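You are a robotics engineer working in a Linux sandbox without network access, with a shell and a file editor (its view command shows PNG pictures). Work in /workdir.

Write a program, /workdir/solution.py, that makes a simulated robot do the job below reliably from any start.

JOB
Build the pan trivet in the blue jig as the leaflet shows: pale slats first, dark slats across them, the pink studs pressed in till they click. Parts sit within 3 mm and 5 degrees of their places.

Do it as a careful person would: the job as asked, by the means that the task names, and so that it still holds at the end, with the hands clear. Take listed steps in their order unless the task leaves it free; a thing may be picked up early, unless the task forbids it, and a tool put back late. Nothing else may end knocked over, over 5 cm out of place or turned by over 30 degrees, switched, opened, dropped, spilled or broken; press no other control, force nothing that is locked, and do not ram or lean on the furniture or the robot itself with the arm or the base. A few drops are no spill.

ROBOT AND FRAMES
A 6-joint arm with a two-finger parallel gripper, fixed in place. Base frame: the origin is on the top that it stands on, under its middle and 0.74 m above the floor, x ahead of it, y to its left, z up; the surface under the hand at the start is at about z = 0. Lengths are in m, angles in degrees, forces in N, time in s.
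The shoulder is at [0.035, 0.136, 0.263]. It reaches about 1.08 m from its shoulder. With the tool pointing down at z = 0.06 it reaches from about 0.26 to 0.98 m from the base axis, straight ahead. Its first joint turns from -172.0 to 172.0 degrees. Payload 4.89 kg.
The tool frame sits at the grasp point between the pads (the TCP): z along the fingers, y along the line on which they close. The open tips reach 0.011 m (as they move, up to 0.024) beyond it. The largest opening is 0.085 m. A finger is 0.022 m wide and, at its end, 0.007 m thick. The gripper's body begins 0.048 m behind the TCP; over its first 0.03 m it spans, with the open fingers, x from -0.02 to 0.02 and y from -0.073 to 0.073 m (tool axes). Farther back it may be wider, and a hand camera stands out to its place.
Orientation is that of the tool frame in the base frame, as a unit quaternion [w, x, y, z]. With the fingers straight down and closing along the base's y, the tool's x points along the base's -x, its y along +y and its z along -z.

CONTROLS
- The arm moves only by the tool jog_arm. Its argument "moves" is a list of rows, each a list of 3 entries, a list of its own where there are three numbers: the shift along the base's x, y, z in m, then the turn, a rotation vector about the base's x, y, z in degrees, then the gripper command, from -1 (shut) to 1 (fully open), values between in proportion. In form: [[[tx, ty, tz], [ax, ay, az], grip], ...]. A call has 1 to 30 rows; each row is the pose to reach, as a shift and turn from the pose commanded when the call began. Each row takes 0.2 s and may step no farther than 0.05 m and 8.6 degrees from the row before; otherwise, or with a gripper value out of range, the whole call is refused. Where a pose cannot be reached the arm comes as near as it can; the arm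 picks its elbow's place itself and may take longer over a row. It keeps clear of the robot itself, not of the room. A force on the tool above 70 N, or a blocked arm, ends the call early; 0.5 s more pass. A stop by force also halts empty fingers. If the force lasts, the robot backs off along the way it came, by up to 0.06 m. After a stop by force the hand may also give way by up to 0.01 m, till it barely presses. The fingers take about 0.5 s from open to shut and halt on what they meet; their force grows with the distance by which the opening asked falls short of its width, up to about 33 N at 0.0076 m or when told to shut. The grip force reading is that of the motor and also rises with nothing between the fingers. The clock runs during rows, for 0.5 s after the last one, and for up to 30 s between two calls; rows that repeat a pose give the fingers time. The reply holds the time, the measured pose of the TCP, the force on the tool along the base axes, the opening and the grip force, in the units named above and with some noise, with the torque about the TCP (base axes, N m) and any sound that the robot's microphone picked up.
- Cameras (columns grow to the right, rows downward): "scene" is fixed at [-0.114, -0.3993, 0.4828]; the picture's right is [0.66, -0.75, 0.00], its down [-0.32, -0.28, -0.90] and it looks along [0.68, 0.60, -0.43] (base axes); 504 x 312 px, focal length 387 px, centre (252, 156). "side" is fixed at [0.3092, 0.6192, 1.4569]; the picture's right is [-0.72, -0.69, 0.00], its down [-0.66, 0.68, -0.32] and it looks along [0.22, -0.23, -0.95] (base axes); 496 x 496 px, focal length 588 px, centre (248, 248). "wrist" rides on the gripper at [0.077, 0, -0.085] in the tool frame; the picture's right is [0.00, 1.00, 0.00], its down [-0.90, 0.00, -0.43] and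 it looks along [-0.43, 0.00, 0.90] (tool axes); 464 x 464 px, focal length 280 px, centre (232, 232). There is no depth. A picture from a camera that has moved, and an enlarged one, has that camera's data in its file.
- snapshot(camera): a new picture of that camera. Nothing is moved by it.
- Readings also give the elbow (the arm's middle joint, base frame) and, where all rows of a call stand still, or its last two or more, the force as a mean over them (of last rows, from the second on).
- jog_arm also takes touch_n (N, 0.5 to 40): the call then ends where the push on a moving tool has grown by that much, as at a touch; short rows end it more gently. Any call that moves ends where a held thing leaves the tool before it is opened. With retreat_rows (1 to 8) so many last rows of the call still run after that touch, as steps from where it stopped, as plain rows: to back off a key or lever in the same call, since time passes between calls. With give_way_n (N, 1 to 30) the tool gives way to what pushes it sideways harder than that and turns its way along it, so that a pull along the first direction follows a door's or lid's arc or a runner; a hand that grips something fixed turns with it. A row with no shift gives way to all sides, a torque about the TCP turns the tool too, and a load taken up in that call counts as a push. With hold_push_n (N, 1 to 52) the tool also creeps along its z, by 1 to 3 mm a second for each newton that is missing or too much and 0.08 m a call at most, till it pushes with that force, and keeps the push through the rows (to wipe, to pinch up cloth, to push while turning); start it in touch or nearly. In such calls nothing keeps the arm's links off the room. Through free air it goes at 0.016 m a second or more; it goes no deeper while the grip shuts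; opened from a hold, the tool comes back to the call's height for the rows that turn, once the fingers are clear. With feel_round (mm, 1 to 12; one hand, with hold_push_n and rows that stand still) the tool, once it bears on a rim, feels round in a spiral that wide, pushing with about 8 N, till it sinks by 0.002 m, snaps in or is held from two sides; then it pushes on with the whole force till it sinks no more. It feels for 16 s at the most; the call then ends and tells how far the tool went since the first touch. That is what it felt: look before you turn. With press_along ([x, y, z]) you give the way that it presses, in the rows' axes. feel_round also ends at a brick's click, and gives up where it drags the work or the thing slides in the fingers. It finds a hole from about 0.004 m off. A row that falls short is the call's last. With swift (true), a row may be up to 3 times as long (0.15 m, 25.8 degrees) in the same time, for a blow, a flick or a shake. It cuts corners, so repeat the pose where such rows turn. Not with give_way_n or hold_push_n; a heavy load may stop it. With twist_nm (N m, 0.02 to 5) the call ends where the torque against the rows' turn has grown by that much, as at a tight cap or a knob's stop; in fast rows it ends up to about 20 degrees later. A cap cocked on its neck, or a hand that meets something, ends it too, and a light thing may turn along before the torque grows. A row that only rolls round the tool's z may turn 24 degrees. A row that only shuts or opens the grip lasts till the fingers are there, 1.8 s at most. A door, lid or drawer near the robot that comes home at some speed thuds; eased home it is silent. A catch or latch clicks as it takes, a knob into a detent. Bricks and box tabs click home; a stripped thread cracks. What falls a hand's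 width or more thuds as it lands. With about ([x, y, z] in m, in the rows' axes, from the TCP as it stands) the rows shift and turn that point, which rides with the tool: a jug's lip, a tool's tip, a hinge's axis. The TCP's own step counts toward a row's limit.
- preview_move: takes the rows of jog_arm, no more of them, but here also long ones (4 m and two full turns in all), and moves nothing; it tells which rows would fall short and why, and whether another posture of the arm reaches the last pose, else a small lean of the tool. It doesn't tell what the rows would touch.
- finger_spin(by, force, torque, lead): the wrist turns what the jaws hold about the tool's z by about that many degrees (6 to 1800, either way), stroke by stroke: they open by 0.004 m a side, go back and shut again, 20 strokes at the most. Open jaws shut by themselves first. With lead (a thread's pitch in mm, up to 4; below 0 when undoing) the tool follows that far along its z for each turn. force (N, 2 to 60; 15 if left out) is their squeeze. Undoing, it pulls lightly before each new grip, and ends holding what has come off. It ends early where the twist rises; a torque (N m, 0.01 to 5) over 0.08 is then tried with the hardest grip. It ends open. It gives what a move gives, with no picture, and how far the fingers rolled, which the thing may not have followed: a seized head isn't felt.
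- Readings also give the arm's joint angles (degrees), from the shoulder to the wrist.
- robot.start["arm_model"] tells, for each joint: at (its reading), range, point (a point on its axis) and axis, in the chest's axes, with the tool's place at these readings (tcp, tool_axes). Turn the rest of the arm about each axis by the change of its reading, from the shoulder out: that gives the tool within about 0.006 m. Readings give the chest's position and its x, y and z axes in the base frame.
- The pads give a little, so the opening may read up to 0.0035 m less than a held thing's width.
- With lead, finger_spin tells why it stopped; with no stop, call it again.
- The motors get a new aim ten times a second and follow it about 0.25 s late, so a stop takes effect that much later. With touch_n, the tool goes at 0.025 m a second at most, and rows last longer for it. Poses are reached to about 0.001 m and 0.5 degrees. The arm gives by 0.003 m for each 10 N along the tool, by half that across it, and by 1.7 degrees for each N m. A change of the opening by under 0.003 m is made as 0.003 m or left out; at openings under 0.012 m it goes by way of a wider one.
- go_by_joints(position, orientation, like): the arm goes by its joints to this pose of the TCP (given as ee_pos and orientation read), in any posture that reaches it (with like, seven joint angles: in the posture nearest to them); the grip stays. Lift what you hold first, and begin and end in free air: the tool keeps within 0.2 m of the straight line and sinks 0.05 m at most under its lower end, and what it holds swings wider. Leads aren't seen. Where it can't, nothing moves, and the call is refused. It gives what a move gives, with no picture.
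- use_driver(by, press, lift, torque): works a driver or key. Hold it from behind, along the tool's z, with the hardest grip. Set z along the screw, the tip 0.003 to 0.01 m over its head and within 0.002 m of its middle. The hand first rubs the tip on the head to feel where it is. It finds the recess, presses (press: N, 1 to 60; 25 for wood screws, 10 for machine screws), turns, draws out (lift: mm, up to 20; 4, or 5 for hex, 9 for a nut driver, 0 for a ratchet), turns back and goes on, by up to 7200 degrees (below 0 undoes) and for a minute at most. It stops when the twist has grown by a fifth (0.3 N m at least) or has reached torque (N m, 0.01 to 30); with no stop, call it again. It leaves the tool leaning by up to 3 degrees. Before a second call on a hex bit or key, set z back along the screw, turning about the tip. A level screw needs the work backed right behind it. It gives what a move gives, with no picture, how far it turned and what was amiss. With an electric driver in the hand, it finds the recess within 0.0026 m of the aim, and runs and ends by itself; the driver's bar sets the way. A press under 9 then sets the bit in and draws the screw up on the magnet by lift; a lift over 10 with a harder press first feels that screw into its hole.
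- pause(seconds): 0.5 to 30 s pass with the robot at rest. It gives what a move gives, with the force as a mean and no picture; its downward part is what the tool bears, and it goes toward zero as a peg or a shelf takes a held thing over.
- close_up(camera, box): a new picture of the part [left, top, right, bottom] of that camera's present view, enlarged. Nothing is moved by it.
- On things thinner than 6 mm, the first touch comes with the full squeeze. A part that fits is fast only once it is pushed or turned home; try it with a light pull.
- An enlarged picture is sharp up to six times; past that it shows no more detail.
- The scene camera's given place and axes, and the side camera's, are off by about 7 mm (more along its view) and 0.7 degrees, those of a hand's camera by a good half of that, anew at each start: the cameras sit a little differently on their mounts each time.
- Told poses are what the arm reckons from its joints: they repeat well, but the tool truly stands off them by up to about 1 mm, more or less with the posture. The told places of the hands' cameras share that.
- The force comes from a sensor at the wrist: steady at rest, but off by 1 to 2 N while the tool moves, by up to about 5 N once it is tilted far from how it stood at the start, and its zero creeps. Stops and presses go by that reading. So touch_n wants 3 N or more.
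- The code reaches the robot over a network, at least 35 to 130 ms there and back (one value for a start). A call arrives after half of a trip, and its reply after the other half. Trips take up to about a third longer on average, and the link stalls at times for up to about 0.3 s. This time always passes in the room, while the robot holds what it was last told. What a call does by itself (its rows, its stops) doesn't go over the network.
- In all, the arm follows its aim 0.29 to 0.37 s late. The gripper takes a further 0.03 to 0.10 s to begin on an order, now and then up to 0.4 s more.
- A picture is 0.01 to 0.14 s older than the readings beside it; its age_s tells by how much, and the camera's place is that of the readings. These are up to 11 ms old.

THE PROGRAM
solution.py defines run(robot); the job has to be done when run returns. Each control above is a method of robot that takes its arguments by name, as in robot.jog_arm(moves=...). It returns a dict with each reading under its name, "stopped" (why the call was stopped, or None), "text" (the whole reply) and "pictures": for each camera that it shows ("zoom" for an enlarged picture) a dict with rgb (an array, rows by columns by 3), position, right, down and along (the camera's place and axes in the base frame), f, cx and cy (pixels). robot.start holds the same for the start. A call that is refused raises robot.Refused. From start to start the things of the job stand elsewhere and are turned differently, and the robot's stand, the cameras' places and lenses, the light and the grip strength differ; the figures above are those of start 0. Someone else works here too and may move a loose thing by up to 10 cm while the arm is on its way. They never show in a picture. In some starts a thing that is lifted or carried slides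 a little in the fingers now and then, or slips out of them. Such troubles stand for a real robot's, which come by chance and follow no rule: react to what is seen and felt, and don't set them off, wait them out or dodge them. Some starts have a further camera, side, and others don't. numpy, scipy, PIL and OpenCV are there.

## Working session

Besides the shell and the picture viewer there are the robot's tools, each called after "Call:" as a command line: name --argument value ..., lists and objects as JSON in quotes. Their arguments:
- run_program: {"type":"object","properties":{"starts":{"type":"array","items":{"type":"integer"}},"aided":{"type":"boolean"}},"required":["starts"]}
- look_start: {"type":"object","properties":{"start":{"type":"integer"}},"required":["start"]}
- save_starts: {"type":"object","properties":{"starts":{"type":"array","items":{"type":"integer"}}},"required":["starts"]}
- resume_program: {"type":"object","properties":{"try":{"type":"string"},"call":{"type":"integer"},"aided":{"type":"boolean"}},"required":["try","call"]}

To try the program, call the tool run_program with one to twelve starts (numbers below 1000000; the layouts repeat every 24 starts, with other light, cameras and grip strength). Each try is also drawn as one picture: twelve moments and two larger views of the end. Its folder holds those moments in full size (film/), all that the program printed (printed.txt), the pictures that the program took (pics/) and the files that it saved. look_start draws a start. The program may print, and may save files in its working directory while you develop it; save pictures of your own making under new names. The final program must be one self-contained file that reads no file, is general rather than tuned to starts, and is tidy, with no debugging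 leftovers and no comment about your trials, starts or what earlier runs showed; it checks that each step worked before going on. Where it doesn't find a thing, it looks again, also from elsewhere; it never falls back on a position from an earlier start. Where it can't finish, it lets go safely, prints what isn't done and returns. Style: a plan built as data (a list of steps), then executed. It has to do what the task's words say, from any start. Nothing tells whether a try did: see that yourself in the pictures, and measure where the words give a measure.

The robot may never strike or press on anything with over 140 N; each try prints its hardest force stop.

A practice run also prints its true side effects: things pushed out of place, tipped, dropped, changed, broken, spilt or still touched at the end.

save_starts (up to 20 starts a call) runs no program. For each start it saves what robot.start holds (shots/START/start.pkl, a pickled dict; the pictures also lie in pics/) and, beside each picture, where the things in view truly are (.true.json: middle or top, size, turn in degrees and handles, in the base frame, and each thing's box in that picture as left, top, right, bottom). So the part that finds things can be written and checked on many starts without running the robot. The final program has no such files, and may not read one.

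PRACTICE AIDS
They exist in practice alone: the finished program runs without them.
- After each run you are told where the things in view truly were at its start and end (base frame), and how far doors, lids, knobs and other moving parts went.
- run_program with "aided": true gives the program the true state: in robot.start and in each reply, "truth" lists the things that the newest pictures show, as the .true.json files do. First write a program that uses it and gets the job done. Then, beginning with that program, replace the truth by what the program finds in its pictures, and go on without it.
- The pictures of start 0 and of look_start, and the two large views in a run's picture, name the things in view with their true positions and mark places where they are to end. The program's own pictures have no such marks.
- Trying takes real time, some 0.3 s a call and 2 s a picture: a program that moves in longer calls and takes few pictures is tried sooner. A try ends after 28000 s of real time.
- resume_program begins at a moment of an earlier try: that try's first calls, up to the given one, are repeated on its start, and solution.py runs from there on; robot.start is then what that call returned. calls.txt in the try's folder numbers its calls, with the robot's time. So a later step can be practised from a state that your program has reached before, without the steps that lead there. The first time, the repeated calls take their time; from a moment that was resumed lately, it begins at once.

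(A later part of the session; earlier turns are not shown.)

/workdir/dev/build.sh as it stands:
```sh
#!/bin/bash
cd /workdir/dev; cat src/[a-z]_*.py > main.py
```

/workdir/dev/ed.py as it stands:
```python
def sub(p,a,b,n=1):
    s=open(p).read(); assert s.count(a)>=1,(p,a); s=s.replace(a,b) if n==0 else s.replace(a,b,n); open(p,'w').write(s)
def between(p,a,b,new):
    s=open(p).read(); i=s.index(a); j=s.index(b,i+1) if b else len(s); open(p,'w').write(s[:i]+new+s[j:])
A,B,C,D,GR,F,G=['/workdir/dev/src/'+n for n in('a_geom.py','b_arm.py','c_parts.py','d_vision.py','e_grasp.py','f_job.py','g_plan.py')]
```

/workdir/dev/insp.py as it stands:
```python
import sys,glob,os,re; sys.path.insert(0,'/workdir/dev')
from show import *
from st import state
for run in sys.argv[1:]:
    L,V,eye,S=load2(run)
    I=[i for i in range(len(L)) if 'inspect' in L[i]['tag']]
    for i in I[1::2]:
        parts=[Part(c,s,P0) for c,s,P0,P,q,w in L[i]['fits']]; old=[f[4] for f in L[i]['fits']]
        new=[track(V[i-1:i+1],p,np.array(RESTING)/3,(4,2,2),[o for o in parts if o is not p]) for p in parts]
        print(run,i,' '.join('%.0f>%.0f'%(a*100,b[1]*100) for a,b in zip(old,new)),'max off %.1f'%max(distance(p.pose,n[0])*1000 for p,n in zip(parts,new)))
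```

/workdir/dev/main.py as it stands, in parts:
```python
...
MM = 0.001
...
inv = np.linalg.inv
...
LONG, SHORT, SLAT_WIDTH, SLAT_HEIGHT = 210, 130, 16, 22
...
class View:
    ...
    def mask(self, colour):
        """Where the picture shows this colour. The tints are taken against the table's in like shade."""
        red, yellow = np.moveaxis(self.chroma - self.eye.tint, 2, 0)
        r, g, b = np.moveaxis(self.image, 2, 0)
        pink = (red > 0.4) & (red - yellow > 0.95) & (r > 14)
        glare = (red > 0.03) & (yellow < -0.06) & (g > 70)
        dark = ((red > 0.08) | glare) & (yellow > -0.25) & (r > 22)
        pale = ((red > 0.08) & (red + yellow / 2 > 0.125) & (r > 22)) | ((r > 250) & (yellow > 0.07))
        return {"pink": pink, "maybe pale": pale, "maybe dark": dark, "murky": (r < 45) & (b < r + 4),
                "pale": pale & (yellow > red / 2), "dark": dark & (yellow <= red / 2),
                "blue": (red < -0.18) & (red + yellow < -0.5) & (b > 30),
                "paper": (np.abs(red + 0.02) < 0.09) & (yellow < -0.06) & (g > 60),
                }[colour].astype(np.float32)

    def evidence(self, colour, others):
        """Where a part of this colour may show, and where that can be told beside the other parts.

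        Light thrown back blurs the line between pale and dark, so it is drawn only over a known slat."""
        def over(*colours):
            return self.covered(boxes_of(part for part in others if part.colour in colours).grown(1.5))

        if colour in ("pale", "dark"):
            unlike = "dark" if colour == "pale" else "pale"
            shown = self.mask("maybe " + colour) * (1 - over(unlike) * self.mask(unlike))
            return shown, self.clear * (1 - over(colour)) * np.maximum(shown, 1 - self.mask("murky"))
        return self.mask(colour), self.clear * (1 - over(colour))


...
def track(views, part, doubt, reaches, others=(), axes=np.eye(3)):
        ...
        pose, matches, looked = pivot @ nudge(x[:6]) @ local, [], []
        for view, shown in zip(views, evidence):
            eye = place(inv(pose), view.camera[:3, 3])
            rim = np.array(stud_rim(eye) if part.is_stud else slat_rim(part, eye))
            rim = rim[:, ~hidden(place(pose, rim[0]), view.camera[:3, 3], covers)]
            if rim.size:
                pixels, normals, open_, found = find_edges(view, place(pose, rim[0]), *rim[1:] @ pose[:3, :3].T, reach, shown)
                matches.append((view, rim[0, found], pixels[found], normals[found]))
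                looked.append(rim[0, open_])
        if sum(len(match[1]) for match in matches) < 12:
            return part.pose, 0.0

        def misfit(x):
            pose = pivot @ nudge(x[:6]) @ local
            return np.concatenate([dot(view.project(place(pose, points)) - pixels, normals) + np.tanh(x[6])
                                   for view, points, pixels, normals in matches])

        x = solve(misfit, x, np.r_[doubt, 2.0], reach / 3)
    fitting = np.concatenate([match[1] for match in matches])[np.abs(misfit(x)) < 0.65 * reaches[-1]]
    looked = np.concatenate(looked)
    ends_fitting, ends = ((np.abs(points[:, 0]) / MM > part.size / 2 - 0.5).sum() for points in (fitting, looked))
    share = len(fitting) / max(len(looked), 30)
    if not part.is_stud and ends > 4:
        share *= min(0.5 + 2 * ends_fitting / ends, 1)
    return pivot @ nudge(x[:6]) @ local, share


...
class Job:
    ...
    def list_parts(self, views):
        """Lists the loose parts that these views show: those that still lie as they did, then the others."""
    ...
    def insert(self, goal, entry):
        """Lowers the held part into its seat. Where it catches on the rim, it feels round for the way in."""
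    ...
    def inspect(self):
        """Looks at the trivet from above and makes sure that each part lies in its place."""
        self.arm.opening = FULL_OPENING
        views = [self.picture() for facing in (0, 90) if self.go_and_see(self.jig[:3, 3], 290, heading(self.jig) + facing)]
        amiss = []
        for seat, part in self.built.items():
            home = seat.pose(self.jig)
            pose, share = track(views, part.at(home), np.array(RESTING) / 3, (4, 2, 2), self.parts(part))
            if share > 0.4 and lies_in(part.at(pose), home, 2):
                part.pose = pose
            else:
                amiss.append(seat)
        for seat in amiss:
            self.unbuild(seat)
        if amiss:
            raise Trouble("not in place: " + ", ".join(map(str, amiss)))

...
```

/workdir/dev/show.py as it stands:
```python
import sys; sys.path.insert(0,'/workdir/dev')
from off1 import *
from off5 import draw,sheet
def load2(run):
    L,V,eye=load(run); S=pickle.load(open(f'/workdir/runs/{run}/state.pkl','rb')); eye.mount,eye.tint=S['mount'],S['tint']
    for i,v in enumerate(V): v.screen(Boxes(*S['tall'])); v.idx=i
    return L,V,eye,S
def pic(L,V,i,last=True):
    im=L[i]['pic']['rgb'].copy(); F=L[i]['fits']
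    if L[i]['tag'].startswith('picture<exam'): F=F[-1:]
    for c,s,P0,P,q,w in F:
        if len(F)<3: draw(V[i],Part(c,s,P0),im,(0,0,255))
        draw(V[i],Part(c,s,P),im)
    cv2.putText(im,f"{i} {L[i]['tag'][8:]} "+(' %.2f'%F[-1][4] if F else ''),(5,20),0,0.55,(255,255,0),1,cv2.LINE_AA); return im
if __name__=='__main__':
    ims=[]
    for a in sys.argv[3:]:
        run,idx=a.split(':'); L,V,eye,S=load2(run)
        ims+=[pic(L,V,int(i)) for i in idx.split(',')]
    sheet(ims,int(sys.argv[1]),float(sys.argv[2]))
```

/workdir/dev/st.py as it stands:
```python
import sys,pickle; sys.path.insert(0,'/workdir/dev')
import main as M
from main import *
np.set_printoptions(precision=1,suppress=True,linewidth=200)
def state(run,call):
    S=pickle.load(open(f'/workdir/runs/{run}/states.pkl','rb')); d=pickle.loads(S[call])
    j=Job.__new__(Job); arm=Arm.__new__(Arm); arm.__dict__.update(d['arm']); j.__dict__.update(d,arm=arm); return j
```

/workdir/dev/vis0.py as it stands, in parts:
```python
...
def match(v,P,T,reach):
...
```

View /workdir/dev/a.png

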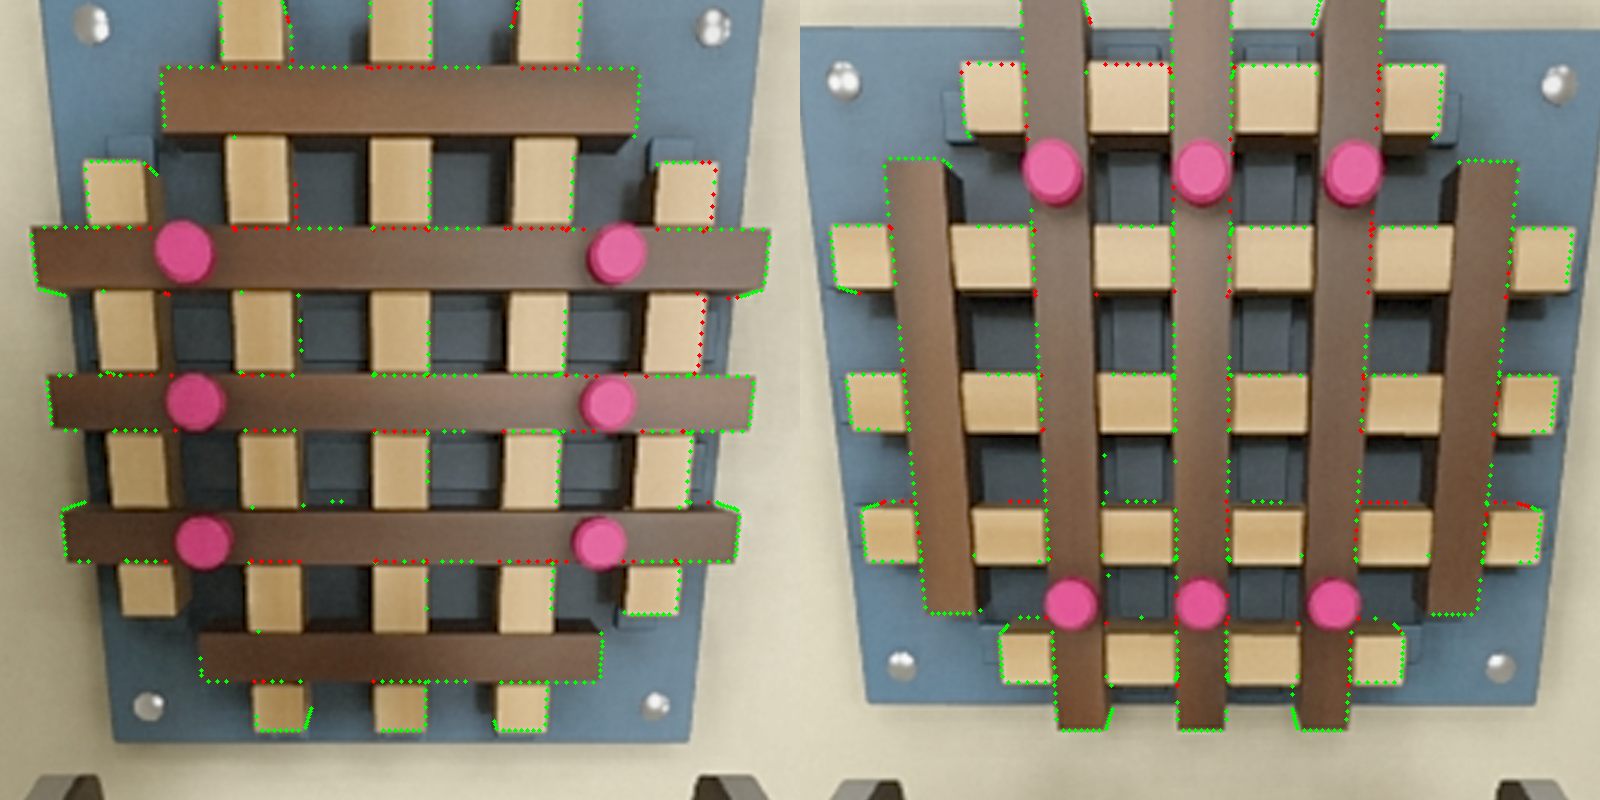

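```bash
cd /workdir && cat > dev/e1.py <<'E'
from ed import *
sub(D,"""            return shown, self.clear * (1 - over(colour)) * np.maximum(shown, 1 - self.mask("murky"))
""","""            murky = cv2.morphologyEx(self.mask("murky") * (1 - shown), cv2.MORPH_OPEN, np.ones((3, 3)))
            return shown, self.clear * (1 - over(colour)) * (1 - murky)
""")
sub(D,"(r < 45) & (b < r + 4),","(r < 45) & (b < r),")
sub(D,"looked.append(rim[0, open_])","looked.append(rim[0, open_ | found])")
E
cd dev && python3 e1.py && ./build.sh && cd .. && python3 dev/insp.py 026_start{0,6,10,11,12} 024_start{1,4} ; python3 dev/ends.py 026_start{0,6,10,11,12,15} 024_start{0,1,4,5,7}; python3 dev/insp2.py 026_start10 81 >/dev/null
```

```text
026_start0 39 100>100 53>48 90>91 95>94 90>88 max off 2.8
026_start0 50 100>100 89>94 96>91 92>85 94>92 max off 0.6
026_start0 75 95>92 69>84 86>78 83>83 77>74 88>89 76>75 67>82 50>84 60>92 max off 2.1
026_start0 118 99>98 75>90 86>81 79>83 83>79 69>72 63>77 66>77 55>88 58>90 90>90 80>80 81>81 87>87 88>88 96>96 max off 1.3
026_start6 32 100>100 93>93 85>91 85>86 82>91 max off 0.9
026_start6 50 96>95 76>77 69>84 86>90 78>88 90>87 69>83 76>79 48>75 52>79 max off 1.3
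026_start6 86 97>95 75>85 71>84 87>81 65>86 76>81 53>68 63>71 52>80 55>85 95>95 81>81 75>75 75>75 84>84 78>78 max off 1.7
026_start10 35 100>100 83>83 80>97 94>94 76>72 max off 0.7
026_start10 47 94>93 81>81 75>87 84>79 70>69 83>85 63>70 68>74 58>90 51>78 max off 2.1
026_start10 81 97>94 80>81 76>84 87>78 63>56 73>80 50>72 64>77 50>83 50>83 94>94 76>76 74>74 70>70 92>92 86>86 max off 1.8
026_start11 28 100>100 92>92 90>92 90>89 91>89 max off 0.5
026_start11 43 98>97 79>85 83>86 87>88 76>92 88>91 74>87 70>77 56>93 54>87 max off 1.1
026_start11 74 95>95 75>78 77>84 88>87 78>79 74>76 66>82 67>75 47>79 55>81 89>89 85>85 83>83 86>86 83>83 94>94 max off 1.7
026_start12 29 100>100 87>87 86>92 90>89 83>85 max off 0.5
026_start12 41 97>96 74>76 74>85 86>88 71>87 90>90 69>85 80>88 48>81 46>74 max off 1.0
026_start12 72 97>94 81>79 74>84 85>84 68>81 75>76 61>67 72>81 43>69 50>79 90>90 79>79 83>83 86>86 91>91 79>79 max off 1.7
024_start1 30 100>100 91>90 94>94 98>94 92>84 max off 0.7
024_start1 42 96>76 79>75 69>88 88>87 81>87 87>88 69>81 71>80 54>93 57>91 max off 1.8
024_start1 77 90>96 82>82 75>91 89>88 71>86 65>66 55>87 67>81 47>83 51>86 92>92 84>84 84>84 89>89 92>92 85>85 max off 1.3
024_start4 28 100>100 92>92 85>89 93>85 80>82 max off 0.7
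024_start4 40 96>97 87>86 79>81 84>85 70>74 87>87 69>76 72>73 41>65 52>81 max off 1.3
024_start4 73 97>96 76>76 71>81 91>90 72>72 74>78 57>68 63>72 53>80 59>89 89>89 85>85 75>75 76>76 87>87 84>84 max off 1.6
026_start0 ['28lp 0.51>0.32', '48lp 1.02>0.80']
026_start6 ['23tp 0.00>0.00']
026_start10 ['15tp 0.81>0.41', '16lp 0.86>0.43', '17lp 0.67>0.39', '18lp 0.86>0.43']
026_start11 []
026_start12 []
026_start15 ['33td 0.00>0.00']
024_start0 ['41ld 0.91>0.86']
024_start1 []
024_start4 []
024_start5 ['24lp 0.90>0.85']
024_start7 []
tp 63 [[76.5 86.1 93. ]
 [79.9 93.8 97.2]]
lp 60 [[ 85.7  98.2 100. ]
 [ 42.8  97.8 100. ]]
td 59 [[92.7 96.5 99. ]
 [92.9 96.9 99.3]]
ld 53 [[78.2 86.4 89.7]
 [84.1 88.1 90.6]]
```

```bash
cd /workdir && cat > dev/e1.py <<'E'
from ed import *
between(D,"    ends_fitting, ends =","    share = len(fitting)","""    ends_fitting, ends = (((np.abs(p[:, 0]) / MM > part.size / 2 - 1) & (np.abs(p[:, 1]) / MM < SLAT_WIDTH / 2 - 1)).sum()
                          for p in (fitting, looked))
""")
sub(F,"if share > 0.4 and lies_in","if share > 0.45 and lies_in")
E
cd dev && python3 e1.py && ./build.sh && cd .. && python3 dev/insp.py 026_start{0,10,12} 024_start4 ; python3 dev/ends.py 026_start{0,6,10,11,12,15} 024_start{0,1,4,5,7}
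cat > dev/surv.py <<'E'
import sys,glob,os,re,time; sys.path.insert(0,'/workdir/dev')
from show import *
from st import state
for run in sys.argv[1:]:
    L,V,eye,S=load2(run); call=None; n=0
    for line in open(f'runs/{run}/trace.txt',errors='ignore'):
        m=re.match(r'STEP.* call (\d+)',line)
        if m: call=int(m[1]); fresh=True
        m=re.match(r'    parts \[([\d, ]+)\] (.*)',line)
        if m and fresh and n<5:
            fresh=False; n+=1; j=state(run,call); j.held=None; t=time.time()
            j.list_parts([V[int(i)] for i in m[1].split(',')])
            new=[(p.colour[:2]+str(p.size),*((inv(j.jig)@p.pose)[:2,3]*1000),p.sure) for p in j.loose]
            old=[(a,float(x),float(y),s=='1') for a,x,y,s in re.findall(r'(\w+)\((-?\d+),(-?\d+),-?\d+\)(\d)',m[2])]
            same=lambda a,b:a[0]==b[0] and a[3]==b[3] and np.hypot(a[1]-b[1],a[2]-b[2])<3
            f=lambda X,Y:['%s(%.0f,%.0f)%d'%a for a in X if not any(same(a,b) for b in Y)]
            print(run,call,'old only',f(old,new),'new only',f(new,old),'unsure',sum(not a[3] for a in new if a[0]!='pi0'),'%.0fs'%(time.time()-t),flush=True)
E
python3 dev/surv.py 026_start{0,6,10,11,12,15} 025_start{6,9} 024_start{0,1,4,5,7}
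```

```text
026_start0 39 100>100 53>26 90>91 95>94 90>88 max off 2.8
026_start0 50 100>100 89>94 96>91 92>85 94>92 max off 0.6
026_start0 75 95>92 69>84 86>78 83>83 77>74 88>89 76>75 67>82 50>84 60>92 max off 2.1
026_start0 118 99>98 75>90 86>81 79>83 83>79 69>72 63>77 66>77 55>88 58>90 90>90 80>80 81>81 87>87 88>88 96>96 max off 1.3
026_start10 35 100>100 83>83 80>97 94>94 76>72 max off 0.7
026_start10 47 94>93 81>81 75>87 84>79 70>69 83>85 63>70 68>74 58>90 51>78 max off 2.1
026_start10 81 97>94 80>81 76>84 87>78 63>56 73>80 50>72 64>77 50>83 50>83 94>94 76>76 74>74 70>70 92>92 86>86 max off 1.8
026_start12 29 100>100 87>87 86>92 90>89 83>85 max off 0.5
026_start12 41 97>96 74>76 74>85 86>88 71>87 90>90 69>85 80>88 48>81 46>74 max off 1.0
026_start12 72 97>94 81>79 74>84 85>84 68>81 75>76 61>67 72>81 43>69 50>79 90>90 79>79 83>83 86>86 91>91 79>79 max off 1.7
024_start4 28 100>100 92>92 85>89 93>85 80>82 max off 0.7
024_start4 40 96>97 87>86 79>81 84>85 70>74 87>87 69>76 72>73 41>65 52>81 max off 1.3
024_start4 73 97>96 76>76 71>81 91>90 72>72 74>78 57>68 63>72 53>80 59>89 89>89 85>85 75>75 76>76 87>87 84>84 max off 1.6
026_start0 ['28lp 0.51>0.32', '48lp 1.02>0.80']
026_start6 ['23tp 0.00>0.00']
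026_start10 ['15tp 0.81>0.41', '16lp 0.86>0.43', '17lp 0.67>0.39', '18lp 0.86>0.43']
026_start11 []
026_start12 []
026_start15 ['33td 0.00>0.00']
024_start0 ['41ld 0.91>0.86']
024_start1 []
024_start4 []
024_start5 ['24lp 0.90>0.85']
024_start7 []
tp 63 [[76.5 86.1 93. ]
 [79.9 93.8 97.2]]
lp 60 [[ 85.7  98.2 100. ]
 [ 42.8  97.8 100. ]]
td 59 [[92.7 96.5 99. ]
 [92.9 96.9 99.3]]
ld 53 [[78.2 86.4 89.7]
 [84.1 88.1 90.6]]
026_start0 31 old only [] new only [] unsure 0 1s
026_start0 54 old only [] new only [] unsure 1 6s
026_start0 167 old only [] new only [] unsure 1 6s
026_start0 224 old only [] new only [] unsure 1 6s
026_start0 508 old only [] new only [] unsure 0 0s
026_start6 30 old only [] new only [] unsure 0 1s
026_start6 96 old only [] new only [] unsure 0 2s
026_start6 200 old only [] new only [] unsure 0 2s
026_start10 31 old only [] new only [] unsure 0 1s
026_start10 53 old only [] new only [] unsure 0 3s
026_start11 30 old only [] new only [] unsure 1 1s
026_start12 32 old only [] new only [] unsure 1 1s
026_start15 30 old only [] new only [] unsure 1 1s
026_start15 153 old only [] new only ['da210(384,-169)1'] unsure 0 2s
026_start15 181 old only [] new only ['da210(385,-170)1'] unsure 0 2s
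026_start15 208 old only [] new only ['da210(384,-170)1'] unsure 0 2s
026_start15 234 old only [] new only ['da210(384,-170)1'] unsure 0 2s
025_start6 31 old only [] new only [] unsure 0 1s
025_start6 94 old only ['pa210(-275,42)1', 'pa210(162,-176)0'] new only ['pa210(162,-180)0', 'pa210(-276,44)0'] unsure 3 20s
025_start6 150 old only [] new only [] unsure 1 6s
025_start6 177 old only [] new only [] unsure 1 6s
025_start6 204 old only [] new only [] unsure 1 6s
025_start9 32 old only [] new only [] unsure 1 1s
025_start9 123 old only [] new only [] unsure 3 21s
024_start0 31 old only [] new only [] unsure 0 1s
024_start0 69 old only [] new only [] unsure 0 3s
024_start0 337 old only [] new only [] unsure 0 0s
024_start0 426 old only [] new only [] unsure 0 0s
024_start0 441 old only [] new only [] unsure 0 0s
024_start1 31 old only [] new only [] unsure 2 1s
024_start4 31 old only [] new only [] unsure 1 1s
024_start5 30 old only [] new only [] unsure 0 1s
024_start7 31 old only [] new only [] unsure 2 1s
```

Call:
run_program --starts '[15,16,17,18,19,20,21,9]'

```text
start 15: the program ran to its end; ended at 808 s after 424 calls; force stops 0; side effects: none; picture: runs/027_start15/film.png
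truly, at the start (base frame, m): long pale slat middle [0.468, -0.029, 0.011], turned 42.0 degrees; short pale slat middle [0.426, -0.006, 0.011], turned 39.0 degrees; long pale slat middle [0.393, 0.08, 0.011], turned 49.0 degrees; long pale slat middle [0.388, 0.155, 0.011], turned 47.0 degrees; short pale slat middle [0.297, 0.12, 0.011], turned 45.0 degrees; short dark slat middle [0.735, -0.232, 0.011], turned -123.0 degrees; long dark slat middle [0.751, -0.286, 0.011], turned 45.0 degrees; long dark slat middle [0.841, -0.255, 0.011], turned 42.0 degrees; short dark slat middle [0.818, -0.351, 0.011], turned 46.0 degrees; long dark slat middle [0.761, -0.472, 0.011], turned 46.0 degrees; silicone stud middle [0.198, 0.101, 0.008], turned -80.0 degrees; silicone stud middle [0.301, -0.039, 0.013], turned -45.0 degrees; silicone stud middle [0.473, -0.236, 0.008], turned 117.0 degrees; silicone stud middle [0.581, 0.001, 0.008], turned 66.0 degrees; silicone stud middle [0.665, -0.323, 0.008], turned -129.0 degrees; silicone stud middle [0.886, -0.396, 0.008], turned -157.0 degrees
truly, at the end (base frame, m): long pale slat middle [0.554, -0.152, 0.023], turned -45.0 degrees; short pale slat middle [0.611, -0.096, 0.023], turned -45.0 degrees; long pale slat middle [0.583, -0.124, 0.023], turned 135.0 degrees; long pale slat middle [0.526, -0.18, 0.023], turned 135.0 degrees; short pale slat middle [0.498, -0.209, 0.023], turned -45.0 degrees; short dark slat middle [0.612, -0.209, 0.023], turned -135.0 degrees; long dark slat middle [0.555, -0.152, 0.023], turned 45.0 degrees; long dark slat middle [0.583, -0.18, 0.023], turned 45.0 degrees; short dark slat middle [0.498, -0.096, 0.023], turned 45.0 degrees; long dark slat middle [0.526, -0.124, 0.023],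 turned 45.0 degrees; silicone stud middle [0.483, -0.166, 0.035], turned 149.0 degrees; silicone stud middle [0.568, -0.081, 0.035], turned -74.0 degrees; silicone stud middle [0.626, -0.138, 0.035], turned 108.0 degrees; silicone stud middle [0.597, -0.11, 0.035], turned 153.0 degrees; silicone stud middle [0.513, -0.195, 0.035], turned -150.0 degrees; silicone stud middle [0.541, -0.223, 0.035], turned -170.0 degrees
press in the stud at (-40, -60): the part slipped out of the fingers
the trivet is built

start 16: the program ran to its end; ended at 784 s after 405 calls; force stops 0; side effects: none; picture: runs/027_start16/film.png
truly, at the start (base frame, m): long pale slat middle [0.51, -0.11, 0.011], turned 43.0 degrees; short pale slat middle [0.46, -0.051, 0.011], turned 56.0 degrees; long pale slat middle [0.414, -0.026, 0.011], turned 46.0 degrees; long pale slat middle [0.382, 0.009, 0.011], turned 42.0 degrees; short pale slat middle [0.336, 0.049, 0.011], turned 47.0 degrees; short dark slat middle [0.776, -0.296, 0.011], turned 40.0 degrees; long dark slat middle [0.793, -0.374, 0.011], turned 53.0 degrees; long dark slat middle [0.82, -0.417, 0.011], turned 45.0 degrees; short dark slat middle [0.825, -0.497, 0.011], turned 39.0 degrees; long dark slat middle [0.834, -0.586, 0.011], turned 55.0 degrees; silicone stud middle [0.3, 0.13, 0.008], turned 177.0 degrees; silicone stud middle [0.336, -0.145, 0.013], turned -45.0 degrees; silicone stud middle [0.63, -0.512, 0.008], turned 56.0 degrees; silicone stud middle [0.651, -0.108, 0.008], turned -152.0 degrees; silicone stud middle [0.704, -0.513, 0.013], turned -45.0 degrees; silicone stud middle [0.76, -0.584, 0.008], turned -18.0 degrees
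truly, at the end (base frame, m): long pale slat middle [0.591, -0.258, 0.023], turned -45.0 degrees; short pale slat middle [0.648, -0.202, 0.023], turned 135.0 degrees; long pale slat middle [0.619, -0.23, 0.023], turned -45.0 degrees; long pale slat middle [0.562, -0.286, 0.023], turned 135.0 degrees; short pale slat middle [0.534, -0.315, 0.023], turned -45.0 degrees; short dark slat middle [0.648, -0.314, 0.023], turned 45.0 degrees; long dark slat middle [0.591, -0.258, 0.023], turned 45.0 degrees; long dark slat middle [0.619, -0.286, 0.023], turned 45.0 degrees; short dark slat middle [0.534, -0.202, 0.023], turned 45.0 degrees; long dark slat middle [0.563, -0.23, 0.023], turned 45.0 degrees; silicone stud middle [0.52, -0.272, 0.035], turned -133.0 degrees; silicone stud middle [0.605, -0.187, 0.035], turned -63.0 degrees; silicone stud middle [0.548, -0.3, 0.035], turned 46.0 degrees; silicone stud middle [0.633, -0.216, 0.035], turned 59.0 degrees; silicone stud middle [0.662, -0.244, 0.035], turned -16.0 degrees; silicone stud middle [0.576, -0.328, 0.035], turned 32.0 degrees
lay the long pale slat at (0, 0): the part is not where it was
the trivet is built

start 17: the program ran to its end; ended at 740 s after 381 calls; force stops 0; side effects: none; picture: runs/027_start17/film.png
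truly, at the start (base frame, m): long pale slat middle [0.471, -0.077, 0.011], turned 35.0 degrees; short pale slat middle [0.418, -0.026, 0.011], turned 41.0 degrees; long pale slat middle [0.395, 0.017, 0.011], turned 49.0 degrees; long pale slat middle [0.361, 0.042, 0.011], turned 45.0 degrees; short pale slat middle [0.318, 0.088, 0.011], turned 30.0 degrees; short dark slat middle [0.654, -0.347, 0.011], turned 37.0 degrees; long dark slat middle [0.742, -0.341, 0.011], turned 45.0 degrees; long dark slat middle [0.811, -0.36, 0.011], turned 53.0 degrees; short dark slat middle [0.792, -0.445, 0.011], turned 45.0 degrees; long dark slat middle [0.852, -0.545, 0.011], turned -8.0 degrees; silicone stud middle [0.175, -0.214, 0.008], turned 71.0 degrees; silicone stud middle [0.279, -0.174, 0.008], turned 118.0 degrees; silicone stud middle [0.528, -0.418, 0.008], turned -33.0 degrees; silicone stud middle [0.747, -0.273, 0.008], turned -39.0 degrees; silicone stud middle [0.668, -0.477, 0.013], turned -45.0 degrees; silicone stud middle [0.691, -0.543, 0.007], turned -166.0 degrees
truly, at the end (base frame, m): long pale slat middle [0.555, -0.223, 0.023], turned -45.0 degrees; short pale slat middle [0.611, -0.166, 0.023], turned -44.0 degrees; long pale slat middle [0.583, -0.194, 0.023], turned -45.0 degrees; long pale slat middle [0.527, -0.251, 0.023], turned -44.0 degrees; short pale slat middle [0.499, -0.28, 0.023], turned -44.0 degrees; short dark slat middle [0.612, -0.279, 0.023], turned 45.0 degrees; long dark slat middle [0.555, -0.223, 0.023], turned 45.0 degrees; long dark slat middle [0.583, -0.251, 0.023], turned 45.0 degrees; short dark slat middle [0.498, -0.167, 0.023], turned 45.0 degrees; long dark slat middle [0.526, -0.195, 0.023], turned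 45.0 degrees; silicone stud middle [0.484, -0.238, 0.035], turned 46.0 degrees; silicone stud middle [0.513, -0.265, 0.035], turned -134.0 degrees; silicone stud middle [0.568, -0.153, 0.035], turned 93.0 degrees; silicone stud middle [0.597, -0.18, 0.035], turned -131.0 degrees; silicone stud middle [0.626, -0.208, 0.035], turned -49.0 degrees; silicone stud middle [0.541, -0.293, 0.035], turned 168.0 degrees
lay the long pale slat at (0, -40): the part is not where it was
the trivet is built

start 18: the program did not end by itself; ended at 442 s after 222 calls; force stops 0; side effects: none; picture: runs/027_start18/film.png
truly, at the start (base frame, m): long pale slat middle [0.498, -0.033, 0.011], turned 43.0 degrees; short pale slat middle [0.443, -0.017, 0.011], turned 54.0 degrees; long pale slat middle [0.419, 0.038, 0.011], turned 42.0 degrees; long pale slat middle [0.399, 0.097, 0.011], turned 45.0 degrees; short pale slat middle [0.318, 0.122, 0.011], turned 64.0 degrees; short dark slat middle [0.69, -0.311, 0.011], turned 46.0 degrees; long dark slat middle [0.789, -0.331, 0.011], turned 44.0 degrees; long dark slat middle [0.839, -0.329, 0.011], turned 45.0 degrees; short dark slat middle [0.915, -0.356, 0.011], turned 42.0 degrees; long dark slat middle [0.877, -0.485, 0.011], turned 37.0 degrees; silicone stud middle [0.27, -0.248, 0.008], turned 149.0 degrees; silicone stud middle [0.336, -0.074, 0.013], turned -45.0 degrees; silicone stud middle [0.65, -0.034, 0.008], turned 178.0 degrees; silicone stud middle [0.523, -0.397, 0.008], turned -24.0 degrees; silicone stud middle [0.704, -0.442, 0.013], turned -45.0 degrees; silicone stud middle [0.71, -0.524, 0.008], turned 111.0 degrees
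truly, at the end (base frame, m): long pale slat middle [0.59, -0.188, 0.023], turned -45.0 degrees; short pale slat middle [0.647, -0.13, 0.023], turned 135.0 degrees; long pale slat middle [0.619, -0.159, 0.023], turned 135.0 degrees; long pale slat middle [0.562, -0.216, 0.023], turned 135.0 degrees; short pale slat middle [0.534, -0.244, 0.023], turned -45.0 degrees; short dark slat middle [0.647, -0.245, 0.023], turned 45.0 degrees; long dark slat middle [0.59, -0.187, 0.023], turned 45.0 degrees; long dark slat middle [0.619, -0.216, 0.023], turned 45.0 degrees; short dark slat middle [0.533, -0.131, 0.023], turned 45.0 degrees; long dark slat middle [0.563, -0.159, 0.023], turned 45.0 degrees; silicone stud middle [0.27, -0.248, 0.008], turned 149.0 degrees; silicone stud middle [0.336, -0.074, 0.013], turned -45.0 degrees; silicone stud middle [0.68, -0.117, 0.008], turned -102.0 degrees; silicone stud middle [0.523, -0.397, 0.008], turned -24.0 degrees; silicone stud middle [0.704, -0.442, 0.013], turned -45.0 degrees; silicone stud middle [0.71, -0.524, 0.008], turned 111.0 degrees
press in the stud at (0, 60): the part is not where it was

start 19: the program ran to its end; ended at 901 s after 440 calls; force stops 0; side effects: none; picture: runs/027_start19/film.png
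truly, at the start (base frame, m): long pale slat middle [0.528, -0.077, 0.011], turned 46.0 degrees; short pale slat middle [0.469, -0.061, 0.011], turned 56.0 degrees; long pale slat middle [0.455, 0.012, 0.011], turned 43.0 degrees; long pale slat middle [0.484, 0.12, 0.011], turned 45.0 degrees; short pale slat middle [0.432, 0.145, 0.011], turned 34.0 degrees; short dark slat middle [0.769, -0.327, 0.011], turned -120.0 degrees; long dark slat middle [0.854, -0.333, 0.011], turned 47.0 degrees; long dark slat middle [0.856, -0.382, 0.011], turned 45.0 degrees; short dark slat middle [0.867, -0.445, 0.011], turned 48.0 degrees; long dark slat middle [0.88, -0.568, 0.011], turned 74.0 degrees; silicone stud middle [0.378, 0.19, 0.008], turned 22.0 degrees; silicone stud middle [0.582, 0.033, 0.008], turned -66.0 degrees; silicone stud middle [0.506, -0.301, 0.008], turned 115.0 degrees; silicone stud middle [0.477, -0.322, 0.008], turned -137.0 degrees; silicone stud middle [0.589, -0.461, 0.008], turned -46.0 degrees; silicone stud middle [0.938, -0.429, 0.008], turned -43.0 degrees
truly, at the end (base frame, m): long pale slat middle [0.626, -0.223, 0.023], turned -45.0 degrees; short pale slat middle [0.683, -0.166, 0.023], turned 135.0 degrees; long pale slat middle [0.655, -0.195, 0.023], turned -45.0 degrees; long pale slat middle [0.598, -0.251, 0.023], turned -45.0 degrees; short pale slat middle [0.569, -0.279, 0.023], turned -45.0 degrees; short dark slat middle [0.683, -0.279, 0.023], turned -135.0 degrees; long dark slat middle [0.626, -0.223, 0.023], turned 45.0 degrees; long dark slat middle [0.654, -0.251, 0.023], turned 45.0 degrees; short dark slat middle [0.569, -0.166, 0.023], turned 45.0 degrees; long dark slat middle [0.598, -0.194, 0.023],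 turned -136.0 degrees; silicone stud middle [0.555, -0.237, 0.035], turned -150.0 degrees; silicone stud middle [0.641, -0.152, 0.035], turned -16.0 degrees; silicone stud middle [0.669, -0.18, 0.035], turned 78.0 degrees; silicone stud middle [0.697, -0.209, 0.035], turned -178.0 degrees; silicone stud middle [0.584, -0.265, 0.035], turned -138.0 degrees; silicone stud middle [0.612, -0.293, 0.035], turned -137.0 degrees
press in the stud at (-40, 60): the part slipped out of the fingers
the trivet is built

start 20: the program ran to its end; ended at 814 s after 436 calls; force stops 0; side effects: none; picture: runs/027_start20/film.png
truly, at the start (base frame, m): long pale slat middle [0.487, -0.035, 0.011], turned 45.0 degrees; short pale slat middle [0.404, -0.047, 0.011], turned 45.0 degrees; long pale slat middle [0.397, 0.007, 0.011], turned 44.0 degrees; long pale slat middle [0.363, 0.041, 0.011], turned 53.0 degrees; short pale slat middle [0.318, 0.091, 0.011], turned 37.0 degrees; short dark slat middle [0.596, -0.396, 0.011], turned 29.0 degrees; long dark slat middle [0.736, -0.353, 0.011], turned 44.0 degrees; long dark slat middle [0.825, -0.349, 0.011], turned 44.0 degrees; short dark slat middle [0.817, -0.427, 0.011], turned 42.0 degrees; long dark slat middle [0.901, -0.444, 0.011], turned 28.0 degrees; silicone stud middle [0.268, -0.215, 0.008], turned -24.0 degrees; silicone stud middle [0.301, -0.11, 0.013], turned -45.0 degrees; silicone stud middle [0.353, -0.373, 0.008], turned 101.0 degrees; silicone stud middle [0.709, -0.321, 0.008], turned -32.0 degrees; silicone stud middle [0.668, -0.477, 0.013], turned -45.0 degrees; silicone stud middle [0.536, -0.575, 0.008], turned 98.0 degrees
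truly, at the end (base frame, m): long pale slat middle [0.555, -0.223, 0.023], turned -45.0 degrees; short pale slat middle [0.612, -0.166, 0.023], turned -45.0 degrees; long pale slat middle [0.583, -0.195, 0.023], turned 135.0 degrees; long pale slat middle [0.527, -0.251, 0.023], turned -45.0 degrees; short pale slat middle [0.498, -0.279, 0.023], turned -45.0 degrees; short dark slat middle [0.612, -0.279, 0.023], turned 45.0 degrees; long dark slat middle [0.555, -0.223, 0.023], turned 45.0 degrees; long dark slat middle [0.583, -0.251, 0.023], turned 45.0 degrees; short dark slat middle [0.498, -0.166, 0.023], turned 45.0 degrees; long dark slat middle [0.527, -0.194, 0.023], turned 45.0 degrees; silicone stud middle [0.484, -0.237, 0.035], turned 12.0 degrees; silicone stud middle [0.569, -0.152, 0.035], turned 15.0 degrees; silicone stud middle [0.513, -0.265, 0.035], turned 47.0 degrees; silicone stud middle [0.598, -0.18, 0.035], turned -130.0 degrees; silicone stud middle [0.626, -0.209, 0.035], turned -49.0 degrees; silicone stud middle [0.541, -0.294, 0.035], turned -119.0 degrees
lay the long pale slat at (0, -40): the fingers did not close on the part
lay the short pale slat at (0, -80): the part slipped out of the fingers
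lay the short pale slat at (0, -80): the part is not where it was
the trivet is built

start 21: the program ran to its end; ended at 996 s after 505 calls; force stops 0; side effects: none; picture: runs/027_start21/film.png
truly, at the start (base frame, m): long pale slat middle [0.504, -0.125, 0.011], turned 51.0 degrees; short pale slat middle [0.548, -0.002, 0.011], turned 49.0 degrees; long pale slat middle [0.496, 0.04, 0.011], turned 46.0 degrees; long pale slat middle [0.421, 0.052, 0.011], turned 47.0 degrees; short pale slat middle [0.412, 0.126, 0.011], turned 45.0 degrees; short dark slat middle [0.691, -0.383, 0.011], turned 27.0 degrees; long dark slat middle [0.823, -0.333, 0.011], turned 49.0 degrees; long dark slat middle [0.867, -0.376, 0.011], turned 43.0 degrees; short dark slat middle [0.851, -0.451, 0.011], turned 41.0 degrees; long dark slat middle [0.963, -0.39, 0.011], turned 45.0 degrees; silicone stud middle [0.37, -0.109, 0.013], turned -45.0 degrees; silicone stud middle [0.417, -0.311, 0.008], turned 112.0 degrees; silicone stud middle [0.503, -0.428, 0.008], turned -157.0 degrees; silicone stud middle [0.737, -0.476, 0.013], turned -45.0 degrees; silicone stud middle [0.977, -0.482, 0.008], turned 67.0 degrees
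truly, at the end (base frame, m): long pale slat middle [0.625, -0.222, 0.023], turned -45.0 degrees; short pale slat middle [0.681, -0.165, 0.023], turned -45.0 degrees; long pale slat middle [0.653, -0.193, 0.023], turned -45.0 degrees; long pale slat middle [0.596, -0.25, 0.023], turned -45.0 degrees; short pale slat middle [0.568, -0.278, 0.023], turned -45.0 degrees; short dark slat middle [0.681, -0.278, 0.023], turned 45.0 degrees; long dark slat middle [0.625, -0.222, 0.023], turned 45.0 degrees; long dark slat middle [0.654, -0.25, 0.023], turned 45.0 degrees; short dark slat middle [0.568, -0.165, 0.023], turned 45.0 degrees; long dark slat middle [0.596, -0.194, 0.023], turned 45.0 degrees; silicone stud middle [0.534, -0.164, 0.021], turned -143.0 degrees; silicone stud middle [0.667, -0.179, 0.035], turned -77.0 degrees; silicone stud middle [0.639, -0.151, 0.035], turned 92.0 degrees; silicone stud middle [0.582, -0.264, 0.035], turned -132.0 degrees; silicone stud middle [0.696, -0.207, 0.035], turned -54.0 degrees; silicone stud middle [0.611, -0.292, 0.035], turned 24.0 degrees
lay the long pale slat at (0, 40): the part slipped out of the fingers
press in the stud at (-40, -60): the part slipped out of the fingers
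press in the stud at (-40, -60): no part for it can be taken
press in the stud at (-40, -60): no part for it can be taken
press in the stud at (-40, -60): no part for it can be taken
press in the stud at (-40, -60): no part for it can be taken
press in the stud at (-40, -60): no part for it can be taken
press in the stud at (-40, -60): no part for it can be taken
press in the stud at (-40, -60): no part for it can be taken
not done: press in the stud at (-40, -60)

start 9: the program ran to its end; ended at 689 s after 356 calls; force stops 0; side effects: none; picture: runs/027_start9/film.png
truly, at the start (base frame, m): long pale slat middle [0.688, 0.24, 0.011], turned -41.0 degrees; short pale slat middle [0.786, 0.237, 0.011], turned -35.0 degrees; long pale slat middle [0.792, 0.304, 0.011], turned -49.0 degrees; long pale slat middle [0.832, 0.337, 0.011], turned -45.0 degrees; short pale slat middle [0.903, 0.365, 0.011], turned -22.0 degrees; short dark slat middle [0.433, 0.055, 0.011], turned -41.0 degrees; long dark slat middle [0.434, -0.043, 0.011], turned -47.0 degrees; long dark slat middle [0.397, -0.07, 0.011], turned -43.0 degrees; short dark slat middle [0.34, -0.097, 0.011], turned -40.0 degrees; long dark slat middle [0.335, -0.171, 0.011], turned -52.0 degrees; silicone stud middle [0.536, 0.497, 0.008], turned -92.0 degrees; silicone stud middle [0.668, 0.407, 0.013], turned -135.0 degrees; silicone stud middle [0.403, 0.238, 0.008], turned 120.0 degrees; silicone stud middle [0.463, 0.271, 0.008], turned -58.0 degrees; silicone stud middle [0.224, 0.099, 0.008], turned -5.0 degrees; silicone stud middle [0.325, -0.279, 0.008], turned 137.0 degrees
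truly, at the end (base frame, m): long pale slat middle [0.555, 0.152, 0.023], turned -135.0 degrees; short pale slat middle [0.612, 0.096, 0.023], turned -135.0 degrees; long pale slat middle [0.584, 0.124, 0.023], turned -135.0 degrees; long pale slat middle [0.527, 0.181, 0.023], turned -135.0 degrees; short pale slat middle [0.499, 0.209, 0.023], turned -135.0 degrees; short dark slat middle [0.498, 0.096, 0.023], turned -45.0 degrees; long dark slat middle [0.555, 0.152, 0.023], turned -45.0 degrees; long dark slat middle [0.527, 0.124, 0.023], turned -45.0 degrees; short dark slat middle [0.612, 0.209, 0.023], turned -45.0 degrees; long dark slat middle [0.583, 0.181, 0.023], turned -45.0 degrees; silicone stud middle [0.484, 0.166, 0.035], turned -47.0 degrees; silicone stud middle [0.626, 0.138, 0.035], turned -175.0 degrees; silicone stud middle [0.569, 0.082, 0.035], turned 171.0 degrees; silicone stud middle [0.597, 0.11, 0.035], turned -150.0 degrees; silicone stud middle [0.513, 0.195, 0.035], turned -58.0 degrees; silicone stud middle [0.541, 0.223, 0.035], turned 147.0 degrees
the trivet is built
```

```bash
cd /workdir && ls runs/027_start18; tail -20 runs/027_start18/printed.txt; tail -12 runs/027_start18/trace.txt | cut -c1-260; tail -5 runs/027_start18/calls.txt | cut -c1-300
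```

```text
calls.txt
film
film.png
pics
printed.txt
solution.py
trace.txt
press in the stud at (0, 60): the part is not where it was
    choose None pink [-67.4 149.6   7.5]
    choose pink open 30 lean 0/0 camup -0.0 tip [-2. -0.  3.] t6.6
    track 42 take<restage<fetch pink 0 d [ 0. -0.  0.  0. -0. -0.] q0.00 at [-67.4 149.6   7.5]
TROUBLE the part is not where it was call 207
STEP find the loose parts t418 real373 call 207
    parts [43, 44, 45, 46, 47] pi0(260,-100,17)0 pi0(-181,-270,7)0 pi0(15,113,7)0 pi0(100,-196,7)0 pi0(324,-154,7)0 pi0(-260,-101,17)0
STEP press in the stud at (0, 60) t431 real382 call 218
    track 48 settle_stud<examine_stud<fetch pink 0 d [-0.1  0.   0.  -0.1 -0.1 -0. ] q1.00 at [ 11.8 112.4   7.4]
    examined 48 ('pink', 0) [  11.8  112.4    7.4 -108.7  -32.1 -108.5] z [ 1.  0. -0.] True True
    choose None pink [ 11.8 112.4   7.4]
    choose pink open 30 lean 0/0 camup -0.0 tip [-5.  -5.2  6. ] t3.8
    track 49 take<restage<fetch pink 0 d [-0.   0.2  0.  -0.2 -0.2 -0. ] q0.76 at [ 11.9 112.3   7.4]
218 430.9 s snapshot
219 434.2 s jog_arm
220 434.3 s close_up
221 441.3 s jog_arm
222 441.5 s close_up
```

```bash
cd /workdir && awk '/STEP press in the stud at \(-40, -60/{f=1} f' runs/027_start21/trace.txt | cut -c1-250 | head -50; echo; sed -n '/STEP lay the long pale slat at (0, -40)/,/STEP lay the short pale slat at (0, 80)/p' runs/027_start20/trace.txt | cut -c1-200
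```

```text
STEP press in the stud at (-40, -60) t734 real633 call 369
    track 74 settle_stud<examine_stud<fetch pink 0 d [-0.1  0.  -0.  -0.2  0.  -0. ] q0.97 at [-396.1  -15.     7.4]
    examined 74 ('pink', 0) [-396.1  -15.     7.4   13.3  -89.3   13.3] z [ 1. -0.  0.] True True
    choose None pink [-396.1  -15.     7.4]
    choose pink open 30 lean 15/15 camup 0.3 tip [-1.2  0.   6.4] t3.3
    track 75 take<restage<fetch pink 0 d [-0.2 -0.1  0.   0.1  0.1 -0. ] q1.00 at [-396.1  -15.     7.2]
    choose pink open 30 lean 15/15 camup 0.3 tip [-1.2 -0.   6.4] t3.5
    t751 take<restage<fetch err [ 0.8  0.1 -0.4] F [1.4 1.3 0. ] w29.9  
    t752 grip<take<restage err [-0.1  0.   0. ] F [ 1.3  1.4 -0.3] w14.5  
    t761 put_down<restage<fetch err [ 0.8 -0.3  2.8] F [ 1.4  0.9 -0.3] w14.5 stopped in row 13: the force on the tool changed by as much as was ask 
    t762 grip<let_go<put_down err [0.  0.1 0. ] F [ 1.4  0.7 -0.4] w23.1  
    track 76 settle_stud<examine_stud<fetch pink 0 d [-0.1 -0.  -0.1  0.2 -0.1 -0. ] q1.00 at [-319.5   19.9    7.4]
    examined 76 ('pink', 0) [-319.5   19.9    7.4  -23.5  -87.8  -23.5] z [ 1. -0. -0.] True True
    choose pink open 30 lean 45/45 camup -0.7 tip [1.5 0.  4.3] t0.0
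    track 77 take<fetch<press_in_stud pink 0 d [ 0.   0.1 -1.6 -0.1 -0.1  0. ] q1.00 at [-318.1   19.2    7.4]
    choose pink open 30 lean 45/45 camup -0.7 tip [1.5 0.  4.3] t0.0
    t772 take<fetch<press_in_stud err [ 0.5 -0.1  0.2] F [-3.4 -1.1  1.6] w29.9  
    t774 grip<take<fetch err [ 0.   0.  -0.1] F [-3.2 -0.9  1.3] w14.5  
    t780 travel<insert<press_in_stud err [-22.8  57.5   4.8] F [ 0.3 -0.2 -1.1] w0.0 stopped in row 20: the held thing left the tool; the commanded pose is 
    TRAVEL the part slipped out of the fingers goal [ 541.3 -249.9   76.8 -140.5  -58.3  -58.3] is [ 518.5 -192.4   81.6 -144.2  -74.7  -48. ] ang 14.3 q [-60.9  32.  120.8 137.1  47.1  67.8] time_s: 780.2 | ee_pos: [0.5185, -0.1924, 0.0816] | orient
TROUBLE the part slipped out of the fingers call 391
STEP find the loose parts t780 real669 call 391
    parts [78, 79, 80, 81, 82] pi0(-102,-22,17)0
STEP press in the stud at (-40, -60) t798 real680 call 402
    track 83 settle_stud<examine_stud<fetch pink 0 d [-0.1 -0.   0.  -0.  -0.  -1.9] q0.94 at [-104.2  -22.4   28. ]
    track 83 settle_stud<examine_stud<fetch pink 0 d [-0.   0.   0.1 -0.   0.2 -1.5] q0.84 at [-104.1  -22.5   21.9]
    examined 84 ('pink', 0) [-104.1  -22.5   21.9 -169.2  -61.3   -0.2] z [ 0.  0. -1.] True True
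    choose None pink [-104.1  -22.5   21.9]
    choose None pink [-104.1  -22.5   21.9]
    choose None pink [-104.1  -22.5   21.9]
TROUBLE no part for it can be taken call 406
STEP find the loose parts t805 real687 call 406
    parts [85, 86, 87, 88, 89] pi0(-104,-22,17)0
STEP press in the stud at (-40, -60) t825 real698 call 416
    track 90 settle_stud<examine_stud<fetch pink 0 d [-0.1 -0.   0.  -0.  -0.   0.9] q0.87 at [-104.1  -22.5   28. ]
    track 90 settle_stud<examine_stud<fetch pink 0 d [-0.   0.   0.3 -0.2  0.1 -0.5] q0.81 at [-104.   -22.6   21.7]
    examined 91 ('pink', 0) [-104.   -22.6   21.7  178.1  -25.6    0.4] z [ 0.  0. -1.] True True
    choose None pink [-104.   -22.6   21.7]
    choose None pink [-104.   -22.6   21.7]
    choose None pink [-104.   -22.6   21.7]
TROUBLE no part for it can be taken call 420
STEP find the loose parts t831 real705 call 420
    parts [92, 93, 94, 95, 96] pi0(-102,-23,17)0
STEP press in the stud at (-40, -60) t852 real716 call 430
    track 97 settle_stud<examine_stud<fetch pink 0 d [ 0.   0.   0.1 -0.   0.  -1. ] q0.90 at [-104.1  -22.5   27.9]
    track 97 settle_stud<examine_stud<fetch pink 0 d [-0.   0.   0.4  0.   0.   0.8] q0.91 at [-104.1  -22.6   21.6]
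    examined 98 ('pink', 0) [-104.1  -22.6   21.6 -156.8  -88.3   -0.1] z [ 0. -0. -1.] True True
    choose None pink [-104.1  -22.6   21.6]
    choose None pink [-104.1  -22.6   21.6]
    choose None pink [-104.1  -22.6   21.6]

STEP lay the long pale slat at (0, -40) t133 real155 call 66
    examined 22 ('pale', 210) [-322.2   51.3   11.1    0.5    0.8   97.9] z [-0.  0.  1.] True True
    choose pale open 30 lean 1/0 camup -0.0 tip [-20.   0.  -3.] t0.1
    track 23 take<fetch<lay_slat pale 210 d [ 0.1  0.4  0.  -0.1 -0.   0. ] q0.94 at [-322.6   51.4   11.1]
    choose pale open 30 lean 1/0 camup -0.0 tip [-20.   0.  -3.] t0.0
    t153 take<fetch<lay_slat err [-0.1 -0.8 -0.3] F [ 0.2 -0.5 -0.3] w30.0  
    t154 grip<take<fetch err [0. 0. 0.] F [ 0.3 -0.5 -0.6] w0.0  
    t155 grip<take<fetch err [ 0.   0.1 -0.1] F [ 0.3 -0.6 -0.7] w30.0  
TROUBLE the fingers did not close on the part call 77
STEP find the loose parts t157 real171 call 77
    parts [24, 25, 26, 27, 28] pa130(-389,54,11)1 pa130(-231,18,11)1 da210(220,36,11)1 da210(280,102,11)1 da130(151,-93,11)1 da210(400,88,11)1 da130(330,40,11)1 pa210(-271,52,11)1 pi0(177,39,7)0 pi0(-
STEP lay the long pale slat at (0, -40) t169 real183 call 88
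    choose pale open 23 lean 10/10 camup 0.2 tip [-20.    0.   -1.1] t0.0
    track 29 take<fetch<lay_slat pale 210 d [-0.2 -0.2  0.  -0.1  0.   0. ] q0.96 at [-271.1   52.    11.1]
    choose pale open 23 lean 10/10 camup 0.2 tip [-20.    0.   -1.1] t0.0
    t180 take<fetch<lay_slat err [-0.  -0.3  0.7] F [ 0.6 -0.2  0. ] w23.3  
    t182 grip<take<fetch err [0.  0.1 0. ] F [ 0.5 -0.1  0.3] w15.9  
    track 30 look_in_hand<insert<lay_slat pale 210 d [ 0.1 -0.2  0.3 -0.2  0.   0. ] q0.98 at [  0.2 -39.4  59.4]
    t193 insert<lay_slat<carry_out err [0.2 0.2 2.1] F [-1.9  1.   7.1] w15.9  
    t195 grip<let_go<lay_slat err [-0.1  0.   0. ] F [ 0.2 -0.4  0.6] w25.2  
    t203 touch_top<lay_slat<carry_out err [0.7 0.  8.1] F [ 0.8 -0.6  0. ] w0.0 stopped in row 18: the force on the tool changed by as much as was ask 
STEP lay the short pale slat at (0, 80) t204 real209 call 104
```

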